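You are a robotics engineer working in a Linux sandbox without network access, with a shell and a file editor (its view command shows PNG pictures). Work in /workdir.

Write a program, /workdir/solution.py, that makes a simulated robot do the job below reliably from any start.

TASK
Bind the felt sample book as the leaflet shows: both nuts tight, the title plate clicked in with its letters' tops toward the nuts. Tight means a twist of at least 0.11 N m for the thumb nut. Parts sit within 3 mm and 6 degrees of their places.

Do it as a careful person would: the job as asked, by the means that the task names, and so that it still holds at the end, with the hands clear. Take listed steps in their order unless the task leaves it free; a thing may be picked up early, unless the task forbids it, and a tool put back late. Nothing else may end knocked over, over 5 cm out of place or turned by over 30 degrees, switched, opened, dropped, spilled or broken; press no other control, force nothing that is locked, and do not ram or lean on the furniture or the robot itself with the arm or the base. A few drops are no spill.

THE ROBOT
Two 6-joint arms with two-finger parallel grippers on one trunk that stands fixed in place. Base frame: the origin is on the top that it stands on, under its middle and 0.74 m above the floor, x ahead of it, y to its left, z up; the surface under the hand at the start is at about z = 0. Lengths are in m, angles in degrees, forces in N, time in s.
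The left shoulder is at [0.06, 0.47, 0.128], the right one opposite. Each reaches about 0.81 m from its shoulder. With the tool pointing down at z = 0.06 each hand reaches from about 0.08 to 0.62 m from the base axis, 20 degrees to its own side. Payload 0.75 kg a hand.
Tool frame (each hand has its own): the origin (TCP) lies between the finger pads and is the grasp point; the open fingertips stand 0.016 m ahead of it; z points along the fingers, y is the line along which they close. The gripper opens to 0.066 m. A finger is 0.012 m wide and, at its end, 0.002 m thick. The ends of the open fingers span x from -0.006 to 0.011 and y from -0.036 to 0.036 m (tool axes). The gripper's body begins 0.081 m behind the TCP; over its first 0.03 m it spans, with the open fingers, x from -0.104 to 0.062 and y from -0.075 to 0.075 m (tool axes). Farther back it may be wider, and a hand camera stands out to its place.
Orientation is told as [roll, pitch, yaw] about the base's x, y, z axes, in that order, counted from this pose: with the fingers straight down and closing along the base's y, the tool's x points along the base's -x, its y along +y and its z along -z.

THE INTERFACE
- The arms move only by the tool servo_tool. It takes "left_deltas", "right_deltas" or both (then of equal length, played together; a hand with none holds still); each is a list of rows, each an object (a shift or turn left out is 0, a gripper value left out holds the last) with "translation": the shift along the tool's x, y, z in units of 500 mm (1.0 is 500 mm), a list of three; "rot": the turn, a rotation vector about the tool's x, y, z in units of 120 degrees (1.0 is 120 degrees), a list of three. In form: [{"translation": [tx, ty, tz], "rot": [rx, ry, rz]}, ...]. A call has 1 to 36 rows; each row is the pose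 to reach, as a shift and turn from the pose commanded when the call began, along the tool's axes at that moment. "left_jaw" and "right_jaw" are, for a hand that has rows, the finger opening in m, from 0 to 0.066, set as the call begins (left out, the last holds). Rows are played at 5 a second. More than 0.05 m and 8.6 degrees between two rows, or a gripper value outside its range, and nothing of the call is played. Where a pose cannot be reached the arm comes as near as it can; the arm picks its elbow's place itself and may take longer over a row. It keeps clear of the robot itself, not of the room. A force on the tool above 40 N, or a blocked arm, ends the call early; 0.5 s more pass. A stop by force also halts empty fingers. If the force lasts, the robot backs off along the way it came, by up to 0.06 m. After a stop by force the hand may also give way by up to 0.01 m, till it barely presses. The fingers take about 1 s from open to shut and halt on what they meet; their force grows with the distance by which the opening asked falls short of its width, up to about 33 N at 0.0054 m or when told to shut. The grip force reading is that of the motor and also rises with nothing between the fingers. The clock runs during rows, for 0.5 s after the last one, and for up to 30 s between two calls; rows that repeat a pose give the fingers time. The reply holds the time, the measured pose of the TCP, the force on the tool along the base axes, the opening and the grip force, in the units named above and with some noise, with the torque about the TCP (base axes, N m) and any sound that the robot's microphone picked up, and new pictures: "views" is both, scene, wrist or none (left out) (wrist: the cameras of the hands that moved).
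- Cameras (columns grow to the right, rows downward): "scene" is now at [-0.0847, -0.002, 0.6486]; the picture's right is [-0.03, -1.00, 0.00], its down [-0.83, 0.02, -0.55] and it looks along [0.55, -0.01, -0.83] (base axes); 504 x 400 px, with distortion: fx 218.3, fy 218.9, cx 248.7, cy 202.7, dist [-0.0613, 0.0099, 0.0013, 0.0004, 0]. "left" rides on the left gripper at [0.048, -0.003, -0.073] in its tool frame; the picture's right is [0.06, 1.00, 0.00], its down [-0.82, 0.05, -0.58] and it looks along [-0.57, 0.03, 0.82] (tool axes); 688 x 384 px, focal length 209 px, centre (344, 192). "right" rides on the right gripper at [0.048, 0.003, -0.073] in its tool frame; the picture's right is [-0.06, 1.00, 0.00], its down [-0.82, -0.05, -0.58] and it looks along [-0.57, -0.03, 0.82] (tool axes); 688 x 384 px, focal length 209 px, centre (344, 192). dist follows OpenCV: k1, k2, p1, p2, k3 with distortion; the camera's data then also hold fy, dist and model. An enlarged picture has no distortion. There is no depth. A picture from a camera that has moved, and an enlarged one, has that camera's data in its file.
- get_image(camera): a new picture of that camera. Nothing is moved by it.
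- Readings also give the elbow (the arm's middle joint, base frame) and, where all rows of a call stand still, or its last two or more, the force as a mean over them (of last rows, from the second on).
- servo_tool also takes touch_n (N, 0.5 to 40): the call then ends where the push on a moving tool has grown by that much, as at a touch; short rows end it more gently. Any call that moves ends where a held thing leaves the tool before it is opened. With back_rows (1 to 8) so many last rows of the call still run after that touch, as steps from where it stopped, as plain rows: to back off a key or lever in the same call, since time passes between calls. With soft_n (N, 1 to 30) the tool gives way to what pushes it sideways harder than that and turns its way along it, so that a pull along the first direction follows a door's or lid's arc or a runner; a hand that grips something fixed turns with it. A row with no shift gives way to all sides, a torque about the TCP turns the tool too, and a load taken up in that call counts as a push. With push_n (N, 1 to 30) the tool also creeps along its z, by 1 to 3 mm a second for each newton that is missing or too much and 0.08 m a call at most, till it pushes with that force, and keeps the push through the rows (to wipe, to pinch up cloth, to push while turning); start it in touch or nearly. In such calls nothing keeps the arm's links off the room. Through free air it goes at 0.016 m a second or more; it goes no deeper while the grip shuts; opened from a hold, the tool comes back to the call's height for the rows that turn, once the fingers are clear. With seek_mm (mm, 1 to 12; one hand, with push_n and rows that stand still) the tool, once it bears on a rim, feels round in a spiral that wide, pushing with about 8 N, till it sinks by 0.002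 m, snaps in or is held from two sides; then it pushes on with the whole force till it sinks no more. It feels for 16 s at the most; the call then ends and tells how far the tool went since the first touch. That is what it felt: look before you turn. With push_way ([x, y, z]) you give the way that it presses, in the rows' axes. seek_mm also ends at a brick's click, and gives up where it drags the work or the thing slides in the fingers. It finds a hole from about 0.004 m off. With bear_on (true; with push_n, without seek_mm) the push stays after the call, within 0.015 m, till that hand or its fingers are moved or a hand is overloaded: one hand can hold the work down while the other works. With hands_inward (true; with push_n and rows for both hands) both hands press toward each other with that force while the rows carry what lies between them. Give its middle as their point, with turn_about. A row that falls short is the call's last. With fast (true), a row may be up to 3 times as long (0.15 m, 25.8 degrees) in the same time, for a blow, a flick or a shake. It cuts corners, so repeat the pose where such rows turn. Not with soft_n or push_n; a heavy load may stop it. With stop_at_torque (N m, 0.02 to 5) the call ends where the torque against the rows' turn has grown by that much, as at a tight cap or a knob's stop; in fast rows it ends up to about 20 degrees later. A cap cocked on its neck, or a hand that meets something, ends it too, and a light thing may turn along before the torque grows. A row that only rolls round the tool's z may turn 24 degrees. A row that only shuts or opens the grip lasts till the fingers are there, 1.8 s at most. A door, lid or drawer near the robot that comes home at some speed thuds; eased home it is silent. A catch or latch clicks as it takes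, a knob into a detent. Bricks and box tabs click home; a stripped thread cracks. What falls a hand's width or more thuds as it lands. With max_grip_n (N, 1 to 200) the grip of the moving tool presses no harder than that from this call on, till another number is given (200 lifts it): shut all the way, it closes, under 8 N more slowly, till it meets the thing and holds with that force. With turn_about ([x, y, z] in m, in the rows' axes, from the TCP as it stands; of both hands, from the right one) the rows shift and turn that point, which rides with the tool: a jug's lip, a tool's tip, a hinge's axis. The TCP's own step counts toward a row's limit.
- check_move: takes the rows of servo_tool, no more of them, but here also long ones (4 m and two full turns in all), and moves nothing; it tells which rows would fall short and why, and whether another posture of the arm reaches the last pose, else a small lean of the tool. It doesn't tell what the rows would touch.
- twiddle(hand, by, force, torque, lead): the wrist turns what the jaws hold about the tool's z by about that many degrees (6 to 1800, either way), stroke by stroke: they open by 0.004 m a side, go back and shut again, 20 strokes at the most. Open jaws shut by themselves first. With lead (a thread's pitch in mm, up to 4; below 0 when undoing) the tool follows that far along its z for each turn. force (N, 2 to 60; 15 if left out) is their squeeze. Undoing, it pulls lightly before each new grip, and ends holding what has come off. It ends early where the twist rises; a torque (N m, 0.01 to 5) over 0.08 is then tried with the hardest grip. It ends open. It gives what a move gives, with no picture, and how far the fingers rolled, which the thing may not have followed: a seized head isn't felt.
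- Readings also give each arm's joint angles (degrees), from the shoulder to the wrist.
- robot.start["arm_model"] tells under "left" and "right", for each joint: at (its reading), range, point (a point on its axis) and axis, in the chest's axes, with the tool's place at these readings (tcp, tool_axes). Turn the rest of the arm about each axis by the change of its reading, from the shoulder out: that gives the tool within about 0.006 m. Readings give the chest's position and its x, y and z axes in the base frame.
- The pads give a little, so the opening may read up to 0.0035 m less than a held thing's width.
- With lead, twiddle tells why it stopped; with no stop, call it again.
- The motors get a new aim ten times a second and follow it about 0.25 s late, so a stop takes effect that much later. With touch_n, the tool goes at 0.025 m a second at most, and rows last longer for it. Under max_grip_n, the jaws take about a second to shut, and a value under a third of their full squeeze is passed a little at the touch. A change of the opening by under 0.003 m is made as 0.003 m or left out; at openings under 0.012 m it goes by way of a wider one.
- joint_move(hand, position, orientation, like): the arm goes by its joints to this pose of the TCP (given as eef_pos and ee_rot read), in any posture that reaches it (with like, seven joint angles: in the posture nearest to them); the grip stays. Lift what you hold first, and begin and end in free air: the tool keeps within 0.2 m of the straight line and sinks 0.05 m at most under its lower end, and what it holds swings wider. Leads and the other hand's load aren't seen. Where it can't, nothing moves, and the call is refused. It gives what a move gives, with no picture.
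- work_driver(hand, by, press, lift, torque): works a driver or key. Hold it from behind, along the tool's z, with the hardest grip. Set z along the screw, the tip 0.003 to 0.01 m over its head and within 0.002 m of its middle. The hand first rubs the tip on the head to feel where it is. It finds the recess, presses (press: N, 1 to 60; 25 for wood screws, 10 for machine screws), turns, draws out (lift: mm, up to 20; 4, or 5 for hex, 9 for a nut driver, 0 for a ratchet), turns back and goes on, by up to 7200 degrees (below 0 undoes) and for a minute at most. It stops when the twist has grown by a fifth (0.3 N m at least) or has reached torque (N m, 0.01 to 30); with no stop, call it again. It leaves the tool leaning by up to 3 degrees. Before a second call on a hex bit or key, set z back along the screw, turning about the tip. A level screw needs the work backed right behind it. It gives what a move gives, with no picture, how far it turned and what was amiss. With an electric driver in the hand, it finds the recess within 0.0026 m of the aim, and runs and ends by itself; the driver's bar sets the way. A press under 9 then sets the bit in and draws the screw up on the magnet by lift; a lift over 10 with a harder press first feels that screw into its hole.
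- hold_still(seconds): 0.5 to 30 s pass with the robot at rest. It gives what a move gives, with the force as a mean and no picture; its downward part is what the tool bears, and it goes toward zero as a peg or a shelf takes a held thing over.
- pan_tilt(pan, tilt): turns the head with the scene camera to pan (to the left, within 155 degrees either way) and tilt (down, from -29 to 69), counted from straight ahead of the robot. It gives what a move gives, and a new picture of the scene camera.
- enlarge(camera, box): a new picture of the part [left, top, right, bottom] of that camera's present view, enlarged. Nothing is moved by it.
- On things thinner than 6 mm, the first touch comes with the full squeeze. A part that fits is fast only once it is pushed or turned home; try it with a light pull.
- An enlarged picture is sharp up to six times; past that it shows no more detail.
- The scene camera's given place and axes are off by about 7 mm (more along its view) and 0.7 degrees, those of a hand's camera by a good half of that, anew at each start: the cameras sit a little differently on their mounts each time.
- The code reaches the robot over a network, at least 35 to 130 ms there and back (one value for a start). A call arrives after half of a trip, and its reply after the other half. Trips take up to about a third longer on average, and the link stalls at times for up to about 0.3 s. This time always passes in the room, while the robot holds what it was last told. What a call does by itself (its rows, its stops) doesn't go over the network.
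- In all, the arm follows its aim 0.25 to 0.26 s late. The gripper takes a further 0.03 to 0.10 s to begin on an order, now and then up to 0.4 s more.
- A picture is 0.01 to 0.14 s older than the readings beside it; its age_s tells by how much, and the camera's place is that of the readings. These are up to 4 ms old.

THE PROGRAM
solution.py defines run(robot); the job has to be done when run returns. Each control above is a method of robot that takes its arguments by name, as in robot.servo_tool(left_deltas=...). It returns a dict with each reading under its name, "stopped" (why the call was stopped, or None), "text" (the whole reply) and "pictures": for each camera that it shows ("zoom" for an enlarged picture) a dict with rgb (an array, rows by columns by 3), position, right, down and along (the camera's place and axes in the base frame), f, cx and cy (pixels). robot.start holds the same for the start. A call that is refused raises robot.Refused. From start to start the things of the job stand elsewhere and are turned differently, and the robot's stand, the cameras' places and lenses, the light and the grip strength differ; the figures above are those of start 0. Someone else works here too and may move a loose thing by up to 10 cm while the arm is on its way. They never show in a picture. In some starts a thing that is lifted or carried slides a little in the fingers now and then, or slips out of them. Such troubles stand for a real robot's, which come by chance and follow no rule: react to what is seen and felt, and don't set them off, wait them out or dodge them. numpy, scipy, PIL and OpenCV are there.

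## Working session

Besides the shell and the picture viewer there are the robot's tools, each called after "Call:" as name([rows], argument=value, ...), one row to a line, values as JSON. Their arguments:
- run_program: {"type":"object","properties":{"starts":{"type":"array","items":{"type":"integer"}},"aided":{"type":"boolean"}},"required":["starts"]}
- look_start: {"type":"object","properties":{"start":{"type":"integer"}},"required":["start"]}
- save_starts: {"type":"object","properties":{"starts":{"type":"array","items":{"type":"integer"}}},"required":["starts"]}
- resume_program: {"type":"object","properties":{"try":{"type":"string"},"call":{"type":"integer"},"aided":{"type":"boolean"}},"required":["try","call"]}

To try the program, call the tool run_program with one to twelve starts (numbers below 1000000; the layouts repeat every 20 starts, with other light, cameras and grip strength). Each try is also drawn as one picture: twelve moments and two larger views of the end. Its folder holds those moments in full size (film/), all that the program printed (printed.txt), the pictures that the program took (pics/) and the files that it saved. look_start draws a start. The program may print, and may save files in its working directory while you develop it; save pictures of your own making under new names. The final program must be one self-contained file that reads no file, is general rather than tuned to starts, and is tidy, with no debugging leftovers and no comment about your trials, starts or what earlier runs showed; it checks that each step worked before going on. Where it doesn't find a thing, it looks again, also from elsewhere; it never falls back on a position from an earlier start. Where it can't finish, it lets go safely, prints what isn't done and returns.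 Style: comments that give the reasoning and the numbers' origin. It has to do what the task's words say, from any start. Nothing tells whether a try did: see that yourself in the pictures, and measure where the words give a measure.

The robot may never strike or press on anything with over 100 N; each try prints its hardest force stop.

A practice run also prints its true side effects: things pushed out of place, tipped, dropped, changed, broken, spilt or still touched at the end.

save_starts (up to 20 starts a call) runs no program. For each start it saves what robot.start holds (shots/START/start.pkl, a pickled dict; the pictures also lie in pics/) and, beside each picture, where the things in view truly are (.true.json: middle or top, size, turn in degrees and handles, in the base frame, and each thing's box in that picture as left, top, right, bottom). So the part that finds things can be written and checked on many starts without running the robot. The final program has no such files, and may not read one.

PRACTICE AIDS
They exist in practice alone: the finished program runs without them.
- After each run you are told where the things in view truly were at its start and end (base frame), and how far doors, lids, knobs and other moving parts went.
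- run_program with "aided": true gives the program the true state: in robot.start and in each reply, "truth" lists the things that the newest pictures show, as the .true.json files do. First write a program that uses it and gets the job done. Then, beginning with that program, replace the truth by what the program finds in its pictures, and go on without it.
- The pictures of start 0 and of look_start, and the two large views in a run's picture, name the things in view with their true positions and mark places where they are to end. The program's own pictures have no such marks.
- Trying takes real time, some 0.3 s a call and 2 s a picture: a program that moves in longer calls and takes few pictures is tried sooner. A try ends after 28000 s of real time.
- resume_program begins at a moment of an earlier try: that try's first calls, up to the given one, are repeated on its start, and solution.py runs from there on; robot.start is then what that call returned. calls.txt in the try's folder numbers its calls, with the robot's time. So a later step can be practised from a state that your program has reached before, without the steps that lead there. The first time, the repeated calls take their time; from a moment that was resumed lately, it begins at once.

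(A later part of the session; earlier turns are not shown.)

Call:
run_program(starts=[0], aided=true)

```text
start 0: the program ran to its end; ended at 3 s after 7 calls; force stops 0; side effects: none; picture: runs/002_start0/film.png
truly, at the start (base frame, m): green sample leaf middle [0.275, 0.164, 0.022], turned -90.0 degrees; spacer strip middle [0.275, 0.325, 0.022], turned -90.0 degrees; blue sample leaf middle [0.455, -0.186, 0.022], turned -90.0 degrees; spacer strip middle [0.365, 0.325, 0.022], turned -90.0 degrees; red sample leaf middle [0.455, 0.164, 0.022], turned -90.0 degrees; spacer strip middle [0.455, 0.325, 0.022], turned -90.0 degrees; yellow sample leaf middle [0.275, -0.186, 0.022], turned -90.0 degrees; spacer strip middle [0.275, -0.345, 0.022], turned -90.0 degrees; pink sample leaf middle [0.365, 0.164, 0.022], turned -90.0 degrees; spacer strip middle [0.365, -0.345, 0.022], turned -90.0 degrees; front cover middle [0.365, -0.181, 0.023], turned -90.0 degrees; thumb nut middle [0.43, 0.059, 0.019], turned 75.0 degrees; thumb nut middle [0.388, 0.02, 0.019], turned -176.0 degrees; title plate middle [0.465, -0.01, 0.023], turned -90.0 degrees; back cover middle [0.305, -0.01, 0.033], turned -90.0 degrees; sample book kit board middle [0.365, -0.01, 0.01], turned -90.0 degrees
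truly, at the end (base frame, m): green sample leaf middle [0.275, 0.164, 0.022], turned -90.0 degrees; spacer strip middle [0.275, 0.325, 0.022], turned -90.0 degrees; blue sample leaf middle [0.455, -0.186, 0.022], turned -90.0 degrees; spacer strip middle [0.365, 0.325, 0.022], turned -90.0 degrees; red sample leaf middle [0.455, 0.164, 0.022], turned -90.0 degrees; spacer strip middle [0.455, 0.325, 0.022], turned -90.0 degrees; yellow sample leaf middle [0.275, -0.186, 0.022], turned -90.0 degrees; spacer strip middle [0.275, -0.345, 0.022], turned -90.0 degrees; pink sample leaf middle [0.365, 0.164, 0.022], turned -90.0 degrees; spacer strip middle [0.365, -0.345, 0.022], turned -90.0 degrees; front cover middle [0.365, -0.181, 0.023], turned -90.0 degrees; thumb nut middle [0.43, 0.059, 0.019], turned 75.0 degrees; thumb nut middle [0.388, 0.02, 0.019], turned -176.0 degrees; title plate middle [0.465, -0.01, 0.023], turned -90.0 degrees; back cover middle [0.305, -0.01, 0.033], turned -90.0 degrees; sample book kit board middle [0.365, -0.01, 0.01], turned -90.0 degrees
 0.0001, 0.128]
chest axes: [[1.0, 0.0, 0.0], [0.0, 1.0, 0.0], [0.0, 0.0, 1.0]]
head pan, tilt: [-1.5, 56.5]
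clock: 2.6
left_eef_pos: [0.3278, 0.2882, 0.2202]
left_ee_rot: [0.7, 1.2, -0.2]
left_force: [4.9, -3.1, 1.8]
left_torque: [0.05, 0.11, 0.02]
left_opening: 0.0661
left_gripper_force: 0.0
left_joint angles: [34.1, -5.8, 0.0, 98.2, 0.1, 89.0, 33.8]
left_elbow: [0.084, 0.454, 0.433]
right_eef_pos: [0.3368, -0.272, 0.2178]
right_ee_rot: [-0.7, 1.3, 0.2]
right_force: [5.8, 3.1, 2.1]
right_torque: [-0.17, 0.09, -0.01]
right_opening: 0.0661
right_gripper_force: 0.2
right_joint angles: [35.5, -2.6, 0.0, 95.1, 0.2, 89.0, 35.2]
right_elbow: [0.0969, -0.4431, 0.43]
chest position: [0.0001, 0.0001, 0.128]
chest axes: [[1.0, 0.0, 0.0], [0.0, 1.0, 0.0], [0.0, 0.0, 1.0]]
head pan, tilt: [0.0, 40.0]
251.14516376879567 195.0408339571659
3.56 times; it has an f, cx and cy of its own {'position': array([-6.840e-02, -1.000e-04,  6.727e-01]), 'right': array([-6.e-04, -1.e+00,  0.e+00]), 'down': array([-6.432e-01,  4.000e-04, -7.657e-01]), 'along': array([ 7.657e-01, -4.000e-04, -6.432e-01]), 'f': 776.7, 'cx': 243.7, 'cy': 225.8, 'age_s': 0.034, 'rgb': (396, 504, 3)}
6.54 times; it has an f, cx and cy of its own {'position': array([-6.840e-02, -1.000e-04,  6.727e-01]), 'right': array([-6.e-04, -1.e+00,  0.e+00]), 'down': array([-6.432e-01,  4.000e-04, -7.657e-01]), 'along': array([ 7.657e-01, -4.000e-04, -6.432e-01]), 'f': 1426.8, 'cx': 402.1, 'cy': 413.2, 'age_s': 0.018, 'rgb': (396, 504, 3)}
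6.54 times; it has an f, cx and cy of its own {'position': array([-6.840e-02, -1.000e-04,  6.727e-01]), 'right': array([-6.e-04, -1.e+00,  0.e+00]), 'down': array([-6.432e-01,  4.000e-04, -7.657e-01]), 'along': array([ 7.657e-01, -4.000e-04, -6.432e-01]), 'f': 1426.8, 'cx': 71.4, 'cy': 413.2, 'age_s': 0.034, 'rgb': (396, 504, 3)}
6.58 times; it has an f, cx and cy of its own {'position': array([-6.840e-02, -1.000e-04,  6.727e-01]), 'right': array([-6.e-04, -1.e+00,  0.e+00]), 'down': array([-6.432e-01,  4.000e-04, -7.657e-01]), 'along': array([ 7.657e-01, -4.000e-04, -6.432e-01]), 'f': 1435.4, 'cx': 402.1, 'cy': 116.4, 'age_s': 0.018, 'rgb': (396, 504, 3)}
6.57 times; it has an f, cx and cy of its own {'position': array([-6.840e-02, -1.000e-04,  6.727e-01]), 'right': array([-6.e-04, -1.e+00,  0.e+00]), 'down': array([-6.432e-01,  4.000e-04, -7.657e-01]), 'along': array([ 7.657e-01, -4.000e-04, -6.432e-01]), 'f': 1433.3, 'cx': 71.4, 'cy': 116.8, 'age_s': 0.035, 'rgb': (396, 504, 3)}
```

```bash
cd /workdir; ls -R runs; cat runs/002_start0/calls.txt
```

```text
runs:
002_start0

runs/002_start0:
calls.txt
film
film.png
pics
printed.txt
solution.py

runs/002_start0/film:
00_0s.png
01_0s.png
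02_1s.png
03_1s.png
04_1s.png
05_1s.png
06_3s.png
07_3s.png
08_3s.png
09_3s.png
10_3s.png
11_3s.png

runs/002_start0/pics:
000_left.json
000_left.png
000_right.json
000_right.png
000_scene.json
000_scene.png
001_left.json
001_left.png
001_right.json
001_right.png
001_scene.json
001_scene.png
002_scene.json
002_scene.png
003_zoom.json
003_zoom.png
004_zoom.json
004_zoom.png
005_zoom.json
005_zoom.png
006_zoom.json
006_zoom.png
007_zoom.json
007_zoom.png
1 1.4 s servo_tool
2 2.6 s pan_tilt
3 2.6 s enlarge
4 2.7 s enlarge
5 2.8 s enlarge
6 2.8 s enlarge
7 2.9 s enlarge
```

```bash
cd /workdir; python3 -c "
from PIL import Image
W=Image.new('RGB',(504*2,396*2))
for i in range(4):
    W.paste(Image.open(f'runs/002_start0/pics/00{4+i}_zoom.png'),((i%2)*504,(i//2)*396))
W=W.resize((1764,1386),Image.LANCZOS).point(lambda v:min(255,v*1.5))
W.save('pics/leaflet.png')
"
```

```text
(no output)
```

View /workdir/pics/leaflet.png

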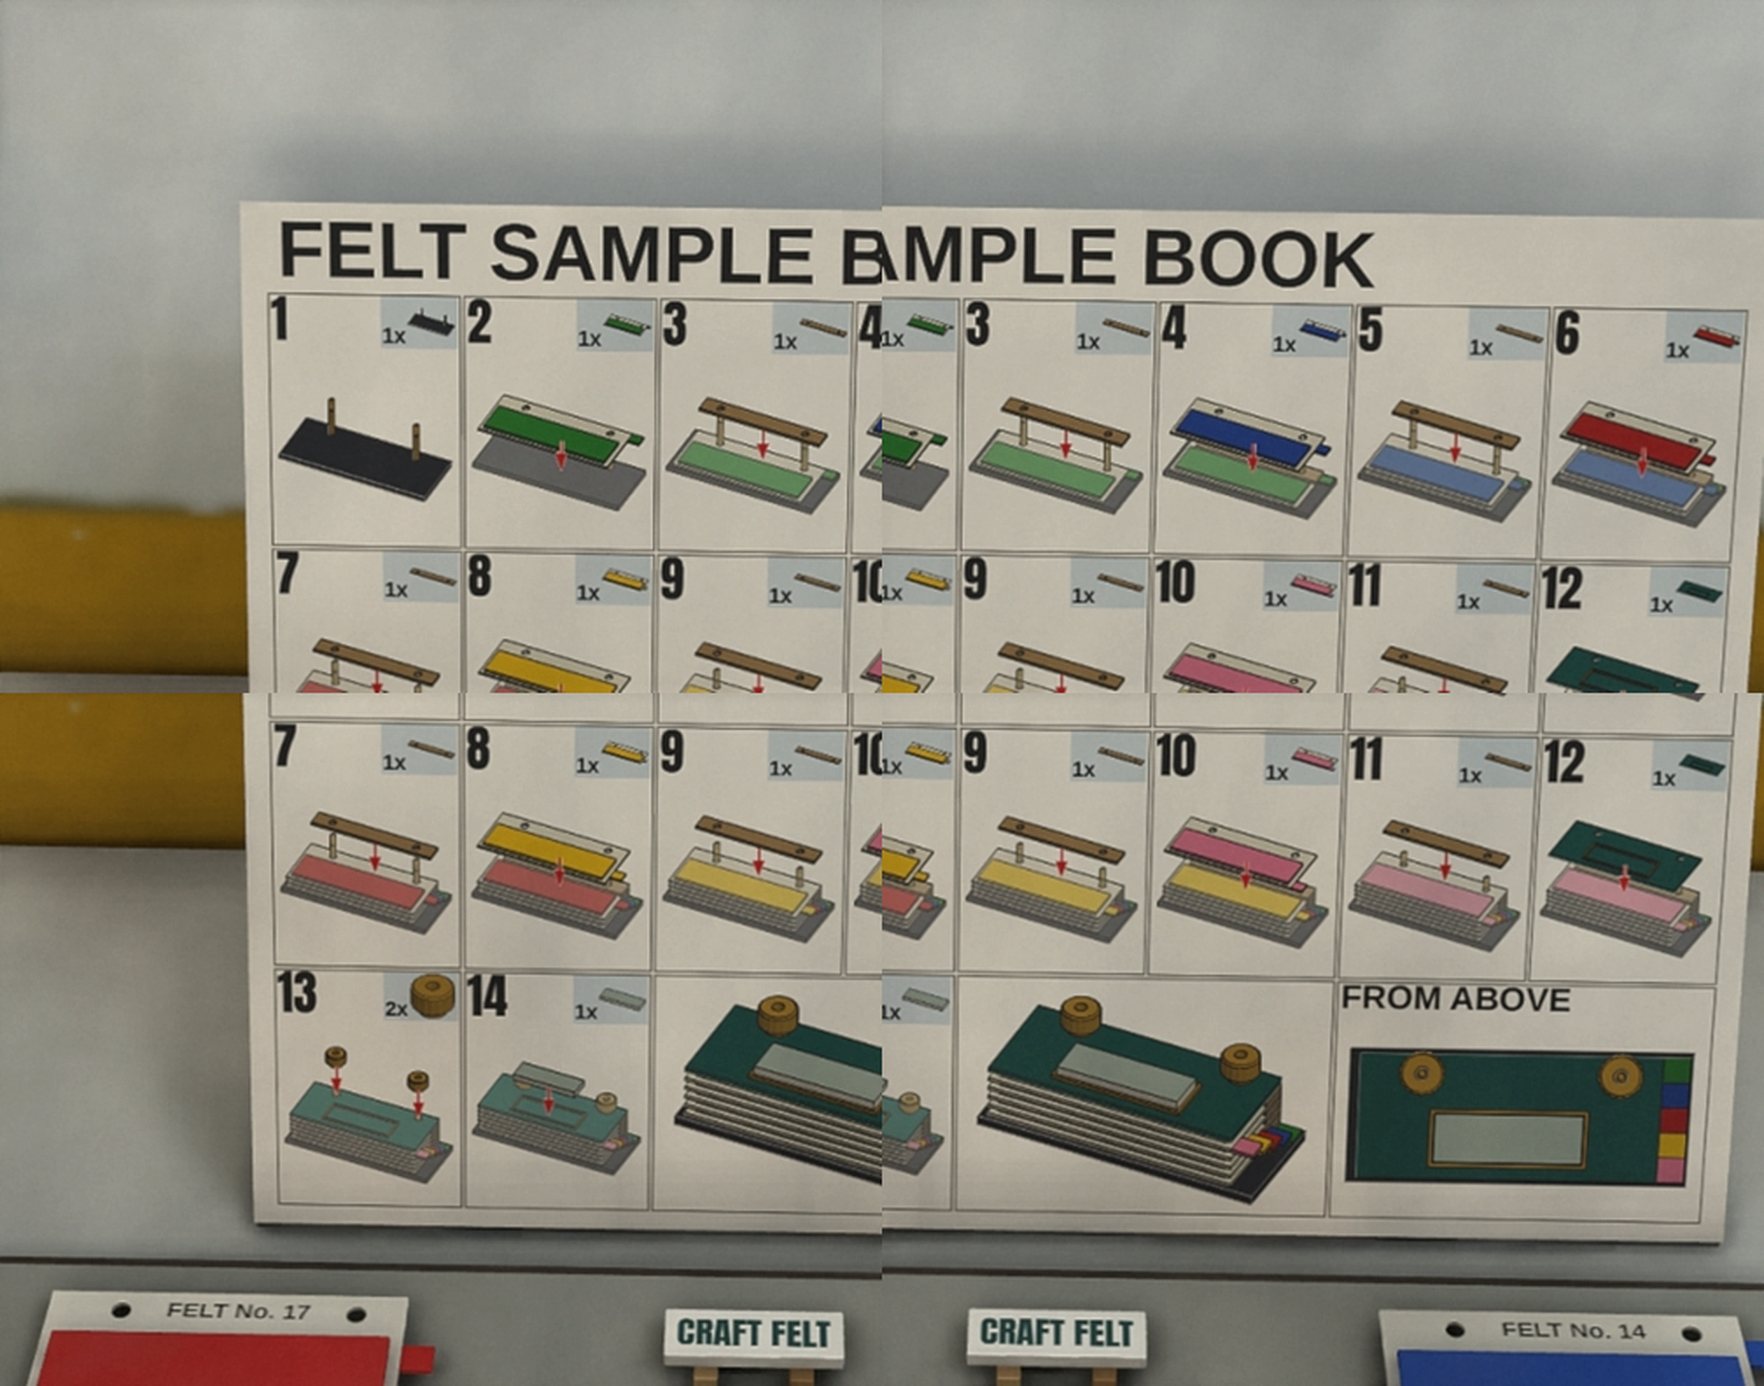

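View /workdir/runs/002_start0/film.png

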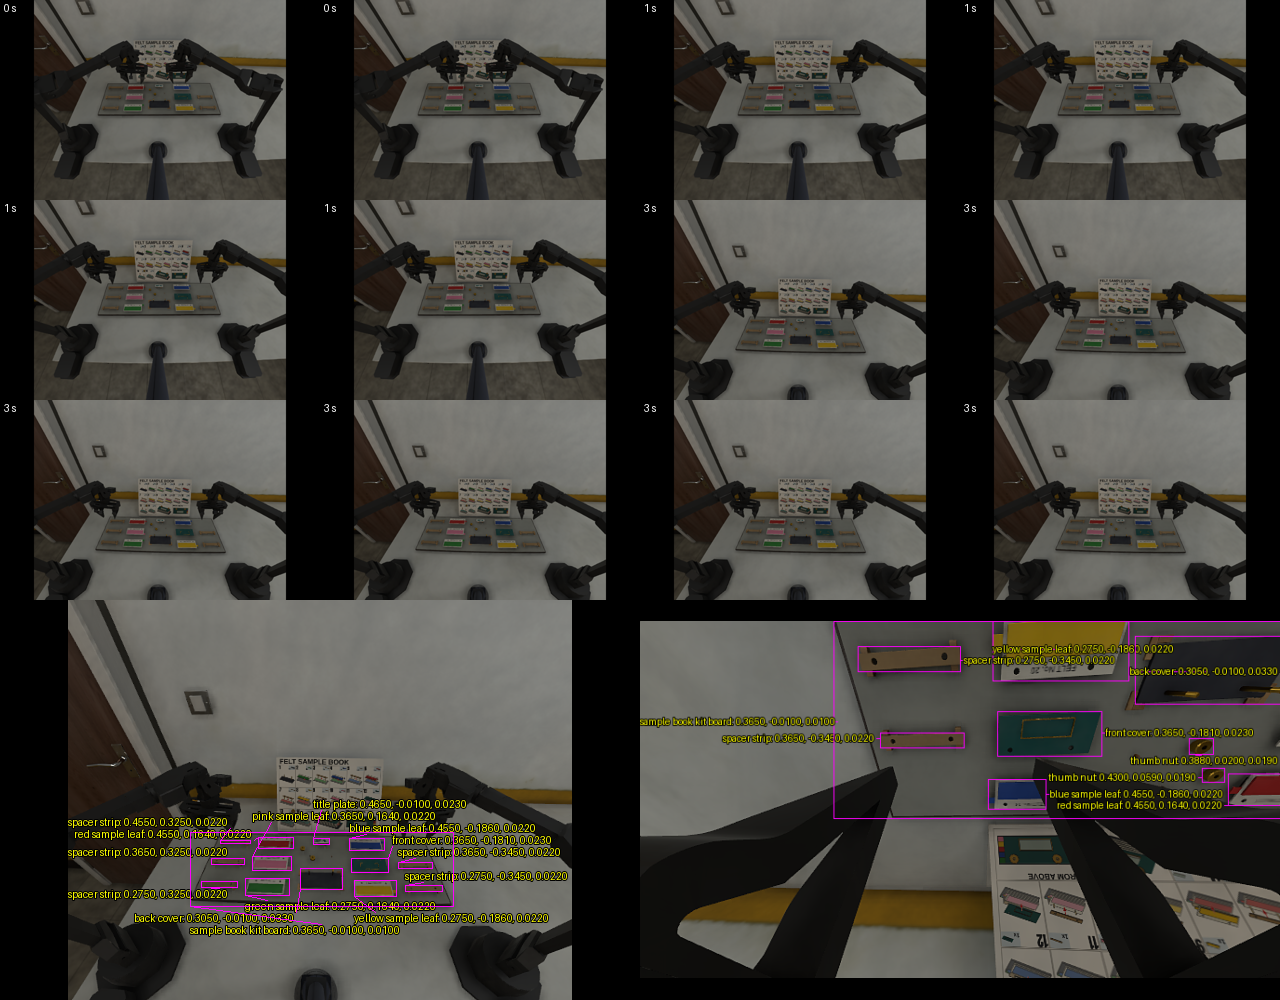

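```bash
cd /workdir; cat > solution.py <<'EOF'
import numpy as np, json
from PIL import Image
def run(robot):
    rows=lambda s:[{"translation":[0,s*0.04*(i+1)/0.5,0],"rot":[0,0,0]} for i in range(4)]
    r=robot.servo_tool(left_deltas=rows(1),right_deltas=rows(-1))
    r=robot.pan_tilt(pan=0,tilt=56)
    print(r.keys())
    print(r['truth'])
    p=r['pictures']['scene']
    def proj(P):
        d=np.array(P)-p['position']
        return p['cx']+p['f']*d@p['right']/(d@p['along']),p['cy']+p['f']*d@p['down']/(d@p['along'])
    for P in ([0.305,-0.01,0.02],[0.44,0.0,0.02],[0.3,0.22,0.02],[0.42,0.22,0.02],[0.3,-0.25,0.02],[0.42,-0.25,0.02]):
        u,v=proj(P)
        r=robot.enlarge(camera="scene",box=[int(b) for b in [u-42,v-33,u+42,v+33]])
EOF
```

```text
(no output)
```

Call:
run_program(starts=[0], aided=true)

```text
start 0: the program ran to its end; ended at 3 s after 8 calls; force stops 0; side effects: none; picture: runs/003_start0/film.png
truly, at the start (base frame, m): green sample leaf middle [0.275, 0.164, 0.022], turned -90.0 degrees; spacer strip middle [0.275, 0.325, 0.022], turned -90.0 degrees; blue sample leaf middle [0.455, -0.186, 0.022], turned -90.0 degrees; spacer strip middle [0.365, 0.325, 0.022], turned -90.0 degrees; red sample leaf middle [0.455, 0.164, 0.022], turned -90.0 degrees; spacer strip middle [0.455, 0.325, 0.022], turned -90.0 degrees; yellow sample leaf middle [0.275, -0.186, 0.022], turned -90.0 degrees; spacer strip middle [0.275, -0.345, 0.022], turned -90.0 degrees; pink sample leaf middle [0.365, 0.164, 0.022], turned -90.0 degrees; spacer strip middle [0.365, -0.345, 0.022], turned -90.0 degrees; front cover middle [0.365, -0.181, 0.023], turned -90.0 degrees; thumb nut middle [0.43, 0.059, 0.019], turned 75.0 degrees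; thumb nut middle [0.388, 0.02, 0.019], turned -176.0 degrees; title plate middle [0.465, -0.01, 0.023], turned -90.0 degrees; back cover middle [0.305, -0.01, 0.033], turned -90.0 degrees; sample book kit board middle [0.365, -0.01, 0.01], turned -90.0 degrees
truly, at the end (base frame, m): green sample leaf middle [0.275, 0.164, 0.022], turned -90.0 degrees; spacer strip middle [0.275, 0.325, 0.022], turned -90.0 degrees; blue sample leaf middle [0.455, -0.186, 0.022], turned -90.0 degrees; spacer strip middle [0.365, 0.325, 0.022], turned -90.0 degrees; red sample leaf middle [0.455, 0.164, 0.022], turned -90.0 degrees; spacer strip middle [0.455, 0.325, 0.022], turned -90.0 degrees; yellow sample leaf middle [0.275, -0.186, 0.022], turned -90.0 degrees; spacer strip middle [0.275, -0.345, 0.022], turned -90.0 degrees; pink sample leaf middle [0.365, 0.164, 0.022], turned -90.0 degrees; spacer strip middle [0.365, -0.345, 0.022], turned -90.0 degrees; front cover middle [0.365, -0.181, 0.023], turned -90.0 degrees; thumb nut middle [0.43, 0.059, 0.019], turned 75.0 degrees; thumb nut middle [0.388, 0.02, 0.019], turned -176.0 degrees; title plate middle [0.465, -0.01, 0.023], turned -90.0 degrees; back cover middle [0.305, -0.01, 0.033], turned -90.0 degrees; sample book kit board middle [0.365, -0.01, 0.01], turned -90.0 degrees
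ht_force', 'right_torque', 'right_opening', 'right_gripper_force', 'right_joint angles', 'right_elbow', 'chest position', 'chest axes', 'head pan, tilt', 'truth', 'pictures'])
[{'name': 'green sample leaf', 'centre': [0.275, 0.164, 0.022], 'size': [0.133, 0.052, 0.005], 'yaw': -90.0, 'tilt': 0, 'foot_top_z': [0.02, 0.025]}, {'name': 'spacer strip', 'centre': [0.275, 0.325, 0.022], 'size': [0.114, 0.016, 0.003], 'yaw': -90.0, 'tilt': 0, 'foot_top_z': [0.02, 0.023]}, {'name': 'blue sample leaf', 'centre': [0.455, -0.186, 0.022], 'size': [0.133, 0.052, 0.005], 'yaw': -90.0, 'tilt': 0, 'foot_top_z': [0.02, 0.025]}, {'name': 'spacer strip', 'centre': [0.365, 0.325, 0.022], 'size': [0.114, 0.016, 0.003], 'yaw': -90.0, 'tilt': 0, 'foot_top_z': [0.02, 0.023]}, {'name': 'red sample leaf', 'centre': [0.455, 0.164, 0.022], 'size': [0.133, 0.052, 0.005], 'yaw': -90.0, 'tilt': 0, 'foot_top_z': [0.02, 0.025]}, {'name': 'spacer strip', 'centre': [0.455, 0.325, 0.022], 'size': [0.114, 0.016, 0.003], 'yaw': -90.0, 'tilt': 0, 'foot_top_z': [0.02, 0.023]}, {'name': 'yellow sample leaf', 'centre': [0.275, -0.186, 0.022], 'size': [0.133, 0.052, 0.005], 'yaw': -90.0, 'tilt': 0, 'foot_top_z': [0.02, 0.025]}, {'name': 'spacer strip', 'centre': [0.275, -0.345, 0.022], 'size': [0.114, 0.016, 0.003], 'yaw': -90.0, 'tilt': 0, 'foot_top_z': [0.02, 0.023]}, {'name': 'pink sample leaf', 'centre': [0.365, 0.164, 0.022], 'size': [0.133, 0.052, 0.005], 'yaw': -90.0, 'tilt': 0, 'foot_top_z': [0.02, 0.025]}, {'name': 'spacer strip', 'centre': [0.365, -0.345, 0.022], 'size': [0.114, 0.016, 0.003], 'yaw': -90.0, 'tilt': 0, 'foot_top_z': [0.02, 0.023]}, {'name': 'front cover', 'centre': [0.365, -0.181, 0.023], 'size': [0.122, 0.052, 0.005], 'yaw': -90.0, 'tilt': 0, 'foot_top_z': [0.02, 0.025]}, {'name': 'thumb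 nut', 'centre': [0.43, 0.059, 0.019], 'size': [0.018, 0.018, 0.013], 'yaw': 75.0, 'tilt': 0, 'foot_top_z': [0.012, 0.025]}, {'name': 'thumb nut', 'centre': [0.388, 0.02, 0.019], 'size': [0.018, 0.018, 0.013], 'yaw': -176.0, 'tilt': 0, 'foot_top_z': [0.012, 0.025]}, {'name': 'title plate', 'centre': [0.465, -0.01, 0.023], 'size': [0.06, 0.02, 0.006], 'yaw': -90.0, 'tilt': 0, 'foot_top_z': [0.02, 0.026]}, {'name': 'back cover', 'centre': [0.305, -0.01, 0.033], 'size': [0.138, 0.056, 0.042], 'yaw': -90.0, 'tilt': 0, 'foot_top_z': [0.012, 0.054]}, {'name': 'sample book kit board', 'centre': [0.365, -0.01, 0.01], 'size': [0.83, 0.28, 0.02], 'yaw': -90.0, 'tilt': 0, 'foot_top_z': [0.0, 0.02]}]
```

```bash
cd /workdir; mkdir -p tools; cat > tools/mont.py <<'EOF'
import sys
from PIL import Image, ImageDraw
# usage: mont.py out cols scale gain files...
out,cols,scale,gain=sys.argv[1],int(sys.argv[2]),float(sys.argv[3]),float(sys.argv[4])
fs=sys.argv[5:]
ims=[Image.open(f).convert('RGB') for f in fs]
w=max(i.width for i in ims);h=max(i.height for i in ims)
w=int(w*scale);h=int(h*scale)
rows=(len(ims)+cols-1)//cols
W=Image.new('RGB',(w*cols,h*rows))
for k,i in enumerate(ims):
    i=i.resize((int(i.width*scale),int(i.height*scale)),Image.LANCZOS).point(lambda v:min(255,int(v*gain)))
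    ImageDraw.Draw(i).text((3,3),fs[k].split('/')[-1],fill=(255,255,0))
    W.paste(i,((k%cols)*w,(k//cols)*h))
W.save(out)
EOF
python3 tools/mont.py pics/m.png 2 1.6 1.7 runs/003_start0/pics/*zoom.png
```

```text
(no output)
```

View /workdir/pics/m.png

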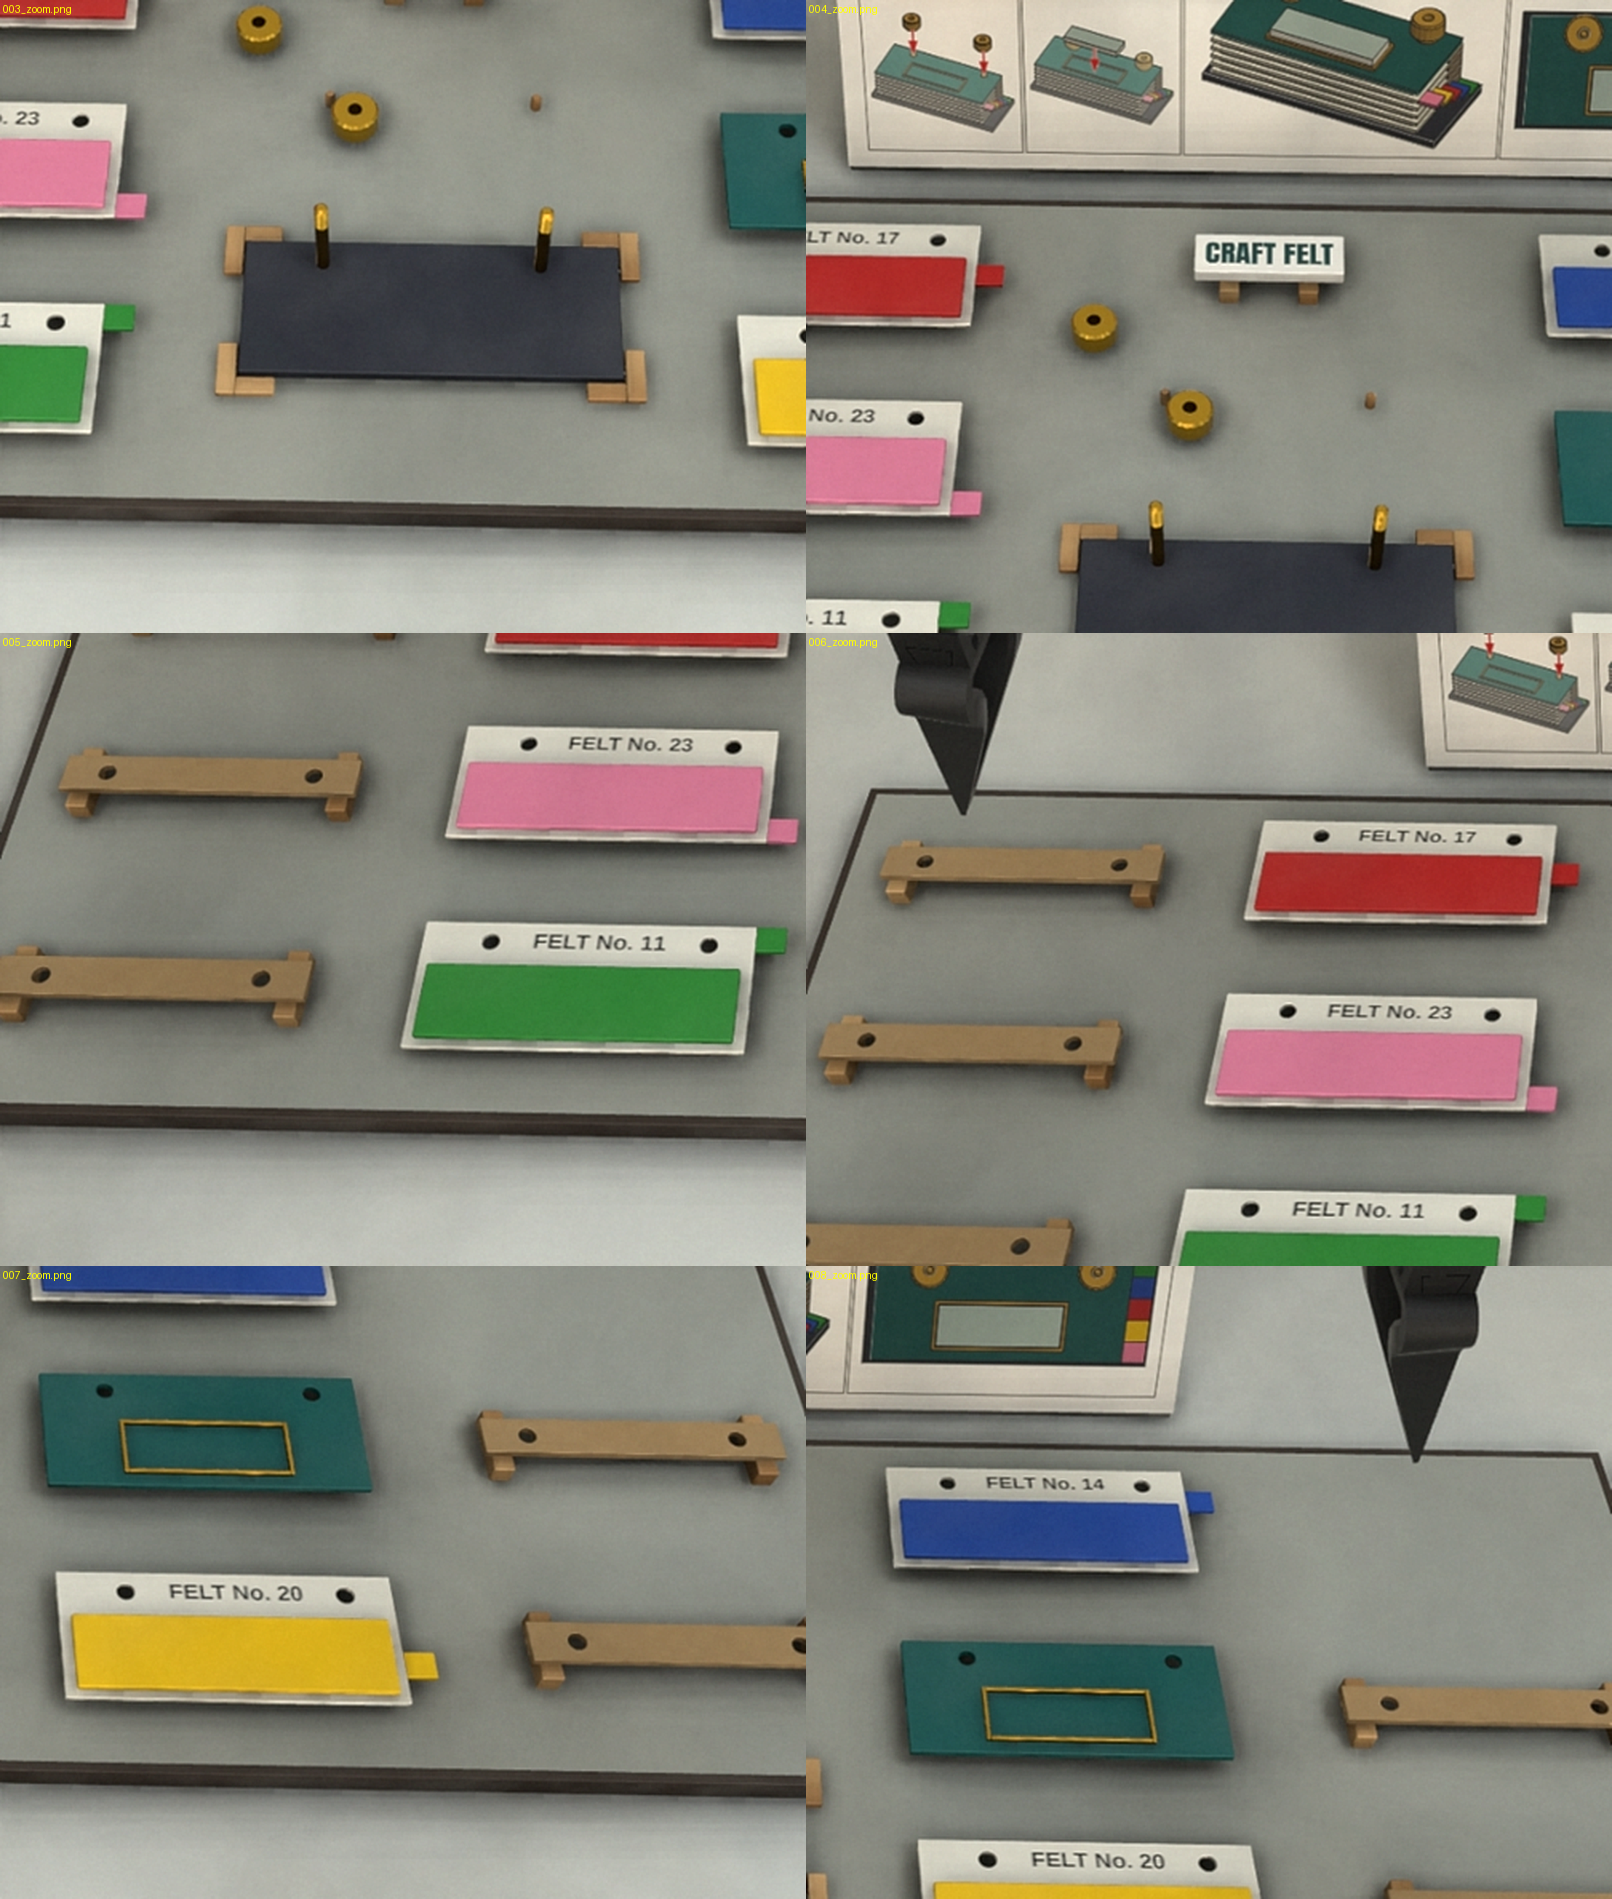

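```bash
cd /workdir; cat > tools/dev.py <<'EOF'
import numpy as np, json, pickle, time
from scipy.spatial.transform import Rotation as Rot
R0=np.diag([-1.,1.,-1.])
def rpy2R(rpy): return Rot.from_euler('xyz',rpy,degrees=True).as_matrix()@R0
def R2rpy(R): return Rot.from_matrix(R@R0.T).as_euler('xyz',degrees=True)
class Dev:
    def __init__(s,robot):
        s.robot=robot; s.last=robot.start; s.log=[]
        s.cmd={h:s.pose(h) for h in('left','right')}
    def pose(s,h): return np.array(s.last[h+'_eef_pos']),rpy2R(s.last[h+'_ee_rot'])
    def call(s,name,tag=None,**k):
        r=getattr(s.robot,name)(**k)
        if 'left_eef_pos' in r: s.last=r
        s.log.append(dict(name=name,tag=tag,args={a:b for a,b in k.items() if 'deltas' not in a},reply=r,cmd={h:(c[0].copy(),c[1].copy()) for h,c in s.cmd.items()}))
        return r
    def rows(s,h,p,R,step=0.03,ang=7,hold=0):
        p0,Rc=s.cmd[h]
        d=Rc.T@(np.array(p)-p0); rv=Rot.from_matrix(Rc.T@R).as_rotvec(degrees=True)
        n=int(max(1,np.ceil(np.linalg.norm(d)/step),np.ceil(np.linalg.norm(rv)/ang)))
        rows=[dict(translation=list(d*(i+1)/n/0.5),rot=list(rv*(i+1)/n/120)) for i in range(n)]
        return rows+[rows[-1]]*hold
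    def go(s,h,p,rpy,tag=None,step=0.03,hold=0,jaw=None,**k):
        R=rpy2R(rpy) if np.size(rpy)==3 else rpy
        rows=s.rows(h,p,R,step=step,hold=hold)
        s.cmd[h]=(np.array(p,float),R)
        if jaw is not None: k[h+'_jaw']=jaw
        r=s.call('servo_tool',tag=tag,**{h+'_deltas':rows},**k)
        print(tag,h,'cmd',np.round(p,4),np.round(R2rpy(R),1),'got',r[h+'_eef_pos'],r[h+'_ee_rot'],'F',r[h+'_force'],r['stopped'])
        return r
    def save(s): pickle.dump(s.log,open('log.pkl','wb'))
EOF
cat tools/dev.py > solution.py; cat >> solution.py <<'EOF'
def run(robot):
    d=Dev(robot)
    t=time.time()
    d.go('right',[0.33,-0.30,0.22],[0,0,90])
    for tag,p,rpy in [('a',[0.30,0.17,0.16],[0,0,-90]),('b',[0.275,0.168,0.09],[0,0,-90]),('c',[0.275,0.168,0.055],[0,0,-90]),
        ('d',[0.275,0.325,0.09],[0,0,-90]),('e',[0.275,0.325,0.055],[0,0,-90]),('f',[0.305,0.0,0.16],[0,0,-90]),('g',[0.305,-0.01,0.10],[0,0,-90]),
        ('h',[0.305,-0.01,0.08],[0,0,-90]),('i',[0.43,0.02,0.10],[0,0,-90]),('j',[0.455,-0.01,0.06],[0,0,-90]),
        ('k',[0.25,0.0,0.10],[0,0,0]),('l',[0.21,0.168,0.06],[0,-25,0]),('m',[0.30,0.25,0.20],[0,0,-90])]:
        r=d.go('left',p,rpy,tag=tag,hold=2,views='wrist')
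        if tag=='c': print(r['text'])
        if tag in 'hlj':
            d.call('enlarge',tag=tag,camera='left',box=[172,0,516,192])
    for tag,p,rpy in [('n',[0.365,-0.18,0.16],[0,0,90]),('o',[0.365,-0.18,0.09],[0,0,90]),('p',[0.365,-0.18,0.055],[0,0,90]),('q',[0.305,-0.01,0.10],[0,0,90])]:
        r=d.go('right',p,rpy,tag=tag,hold=2,views='wrist')
    d.save()
    print(time.time()-t)
EOF
```

```text
(no output)
```

Call:
run_program(starts=[0])

```text
start 0: the program ran to its end; ended at 38 s after 21 calls; force stops 0; side effects: none; picture: runs/004_start0/film.png
truly, at the start (base frame, m): green sample leaf middle [0.275, 0.164, 0.022], turned -90.0 degrees; spacer strip middle [0.275, 0.325, 0.022], turned -90.0 degrees; blue sample leaf middle [0.455, -0.186, 0.022], turned -90.0 degrees; spacer strip middle [0.365, 0.325, 0.022], turned -90.0 degrees; red sample leaf middle [0.455, 0.164, 0.022], turned -90.0 degrees; spacer strip middle [0.455, 0.325, 0.022], turned -90.0 degrees; yellow sample leaf middle [0.275, -0.186, 0.022], turned -90.0 degrees; spacer strip middle [0.275, -0.345, 0.022], turned -90.0 degrees; pink sample leaf middle [0.365, 0.164, 0.022], turned -90.0 degrees; spacer strip middle [0.365, -0.345, 0.022], turned -90.0 degrees; front cover middle [0.365, -0.181, 0.023], turned -90.0 degrees; thumb nut middle [0.43, 0.059, 0.019], turned 75.0 degrees; thumb nut middle [0.388, 0.02, 0.019], turned -176.0 degrees; title plate middle [0.465, -0.01, 0.023], turned -90.0 degrees; back cover middle [0.305, -0.01, 0.033], turned -90.0 degrees; sample book kit board middle [0.365, -0.01, 0.01], turned -90.0 degrees
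truly, at the end (base frame, m): green sample leaf middle [0.275, 0.164, 0.022], turned -90.0 degrees; spacer strip middle [0.275, 0.325, 0.022], turned -90.0 degrees; blue sample leaf middle [0.455, -0.186, 0.022], turned -90.0 degrees; spacer strip middle [0.365, 0.325, 0.022], turned -90.0 degrees; red sample leaf middle [0.455, 0.164, 0.022], turned -90.0 degrees; spacer strip middle [0.455, 0.325, 0.022], turned -90.0 degrees; yellow sample leaf middle [0.275, -0.186, 0.022], turned -90.0 degrees; spacer strip middle [0.275, -0.345, 0.022], turned -90.0 degrees; pink sample leaf middle [0.365, 0.164, 0.022], turned -90.0 degrees; spacer strip middle [0.365, -0.345, 0.022], turned -90.0 degrees; front cover middle [0.365, -0.181, 0.023], turned -90.0 degrees; thumb nut middle [0.43, 0.059, 0.019], turned 75.0 degrees; thumb nut middle [0.388, 0.02, 0.019], turned -176.0 degrees; title plate middle [0.465, -0.01, 0.023], turned -90.0 degrees; back cover middle [0.305, -0.01, 0.033], turned -90.0 degrees; sample book kit board middle [0.365, -0.01, 0.01], turned -90.0 degrees
0604]
left_ee_rot: [0.5, -0.4, -90.1]
left_force: [0.9, -1.6, 2.8]
left_mean force: [0.95, -0.52, 1.89]
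left_torque: [0.13, 0.02, -0.03]
left_opening: 0.0661
left_gripper_force: 0.1
left_joint angles: [54.2, 10.4, 0.0, 110.1, -0.2, 58.9, -35.8]
left_elbow: [0.126, 0.3788, 0.412]
right_eef_pos: [0.3295, -0.301, 0.2195]
right_ee_rot: [0.3, -0.2, 89.7]
right_force: [3.9, 1.9, 0.6]
right_mean force: [4.11, 2.05, 1.09]
right_torque: [-0.1, 0.06, -0.03]
right_opening: 0.0661
right_gripper_force: 0.1
right_joint angles: [31.9, -7.6, 0.0, 100.3, 0.3, 87.5, -57.9]
right_elbow: [0.0759, -0.4601, 0.433]
left joints allow a turn about the tool's z of: [140.0, -210.0]
chest position: [0.0001, 0.0001, 0.128]
chest axes: [[1.0, 0.0, 0.0], [0.0, 1.0, 0.0], [0.0, 0.0, 1.0]]
head pan, tilt: [-1.5, 56.5]
d left cmd [0.275 0.325 0.09 ] [  0.   0. -90.] got [0.2775, 0.3233, 0.0888] [-0.1, -0.2, -90.1] F [4.5, -3.0, -0.8] None
e left cmd [0.275 0.325 0.055] [  0.   0. -90.] got [0.2788, 0.3225, 0.0593] [0.6, -0.7, -90.0] F [2.1, -0.7, 2.0] None
f left cmd [0.305 0.    0.16 ] [  0.   0. -90.] got [0.3035, 0.0039, 0.1617] [0.0, 0.0, -90.2] F [-4.7, 9.5, -3.5] None
g left cmd [ 0.305 -0.01   0.1  ] [  0.   0. -90.] got [0.3064, -0.0103, 0.1041] [0.2, -0.3, -90.1] F [0.6, -1.4, 2.1] None
h left cmd [ 0.305 -0.01   0.08 ] [  0.   0. -90.] got [0.3064, -0.0103, 0.0852] [0.3, -0.5, -90.1] F [0.2, -0.6, 2.3] None
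i left cmd [0.43 0.02 0.1 ] [  0.   0. -90.] got [0.4268, 0.0206, 0.1023] [0.0, -0.1, -89.8] F [-3.6, 3.9, -0.6] None
j left cmd [ 0.455 -0.01   0.06 ] [  0.   0. -90.] got [0.4267, 0.0203, 0.1014] [0.0, 0.0, -89.8] F [-2.6, 2.8, 0.5] None
k left cmd [0.25 0.   0.1 ] [0. 0. 0.] got [0.2223, 0.0294, 0.1295] [0.8, 0.0, -0.3] F [3.0, -8.6, 0.7] None
l left cmd [0.21  0.168 0.06 ] [  0. -25.   0.] got [0.1816, 0.1977, 0.0968] [0.3, -25.4, 0.0] F [2.0, -5.3, 0.1] None
m left cmd [0.3  0.25 0.2 ] [  0.   0. -90.] got [0.2668, 0.2822, 0.2346] [0.1, -0.2, -90.0] F [-2.5, 3.0, -3.5] None
n right cmd [ 0.365 -0.18   0.16 ] [ 0.  0. 90.] got [0.3624, -0.1807, 0.1615] [0.2, -0.1, 90.1] F [-4.2, -4.1, -0.4] None
o right cmd [ 0.365 -0.18   0.09 ] [ 0.  0. 90.] got [0.3639, -0.1774, 0.0962] [-0.4, -0.6, 90.0] F [0.8, 0.0, 3.2] None
p right cmd [ 0.365 -0.18   0.055] [ 0.  0. 90.] got [0.3632, -0.1779, 0.0613] [-0.4, -0.6, 90.0] F [1.0, 1.0, 2.6] None
q right cmd [ 0.305 -0.01   0.1  ] [ 0.  0. 90.] got [0.3062, -0.0109, 0.1009] [-0.2, 0.0, 90.2] F [-4.8, -9.0, -1.4] None
17.048374891281128
```

```bash
cd /workdir; ls runs/004_start0 runs/004_start0/pics | tr '\n' ' '; head -8 runs/004_start0/printed.txt; python3 -c "
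import pickle
L=pickle.load(open('runs/004_start0/log.pkl','rb'))
for l in L:
    if l['tag']=='j': print(l['reply']['text'])
"; python3 tools/mont.py pics/m.png 2 1.3 1.7 runs/004_start0/pics/00[1-8]_*.png
```

```text
runs/004_start0: calls.txt film film.png log.pkl pics printed.txt solution.py  runs/004_start0/pics: 000_left.json 000_left.png 000_right.json 000_right.png 000_scene.json 000_scene.png 002_left.json 002_left.png 004_left.json 004_left.png 005_left.json 005_left.png 006_left.json 006_left.png 008_left.json 008_left.png 009_left.json 009_left.png 010_left.json 010_left.png 012_left.json 012_left.png 013_zoom.json 013_zoom.png 014_left.json 014_left.png 015_left.json 015_left.png 016_zoom.json 016_zoom.png 017_left.json 017_left.png 019_left.json 019_left.png 020_zoom.json 020_zoom.png 021_left.json 021_left.png 023_right.json 023_right.png 024_right.json 024_right.png 025_right.json 025_right.png 026_right.json 026_right.png None right cmd [ 0.33 -0.3   0.22] [ 0.  0. 90.] got [0.3303, -0.3005, 0.2196] [0.3, -0.1, 89.7] F [4.9, 3.8, 1.6] None
a left cmd [0.3  0.17 0.16] [  0.   0. -90.] got [0.3004, 0.1673, 0.1561] [-0.4, 0.6, -90.1] F [4.2, -4.7, 1.5] None
b left cmd [0.275 0.168 0.09 ] [  0.   0. -90.] got [0.2784, 0.1692, 0.095] [0.5, -0.5, -90.1] F [1.2, -1.3, 3.1] None
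c left cmd [0.275 0.168 0.055] [  0.   0. -90.] got [0.2788, 0.1675, 0.0604] [0.5, -0.4, -90.1] F [0.9, -1.6, 2.8] None
clock: 9.6
left_eef_pos: [0.2788, 0.1675, 0.0604]
left_ee_rot: [0.5, -0.4, -90.1]
left_force: [0.9, -1.6, 2.8]
clock: 21.6
left_eef_pos: [0.4267, 0.0203, 0.1014]
left_ee_rot: [0.0, 0.0, -89.8]
left_force: [-2.6, 2.8, 0.5]
left_torque: [-0.08, -0.05, -0.01]
left_opening: 0.0661
left_gripper_force: 0.1
left_joint angles: [50.8, 60.7, 0.0, 14.2, 0.0, 105.1, -39.1]
left_elbow: [0.2439, 0.2449, 0.2231]
left hand out of reach, approached as far as the arm can: row 1 (row 1: the arm is stretched; short by 0.026 m and 0.0 degrees)
right_eef_pos: [0.3291, -0.3014, 0.2199]
right_ee_rot: [0.3, -0.3, 89.7]
right_force: [2.3, 1.8, 0.0]
right_torque: [-0.05, 0.02, -0.01]
right_opening: 0.0661
right_gripper_force: 0.0
right_joint angles: [31.9, -7.8, 0.0, 100.4, 0.3, 87.5, -57.9]
right_elbow: [0.0759, -0.4601, 0.433]
left joints allow a turn about the tool's z of: [130.0, -210.0]
chest position: [0.0001, 0.0001, 0.128]
chest axes: [[1.0, 0.0, 0.0], [0.0, 1.0, 0.0], [0.0, 0.0, 1.0]]
head pan, tilt: [-1.5, 56.5]
2.00 times; it has an f, cx and cy of its own
```

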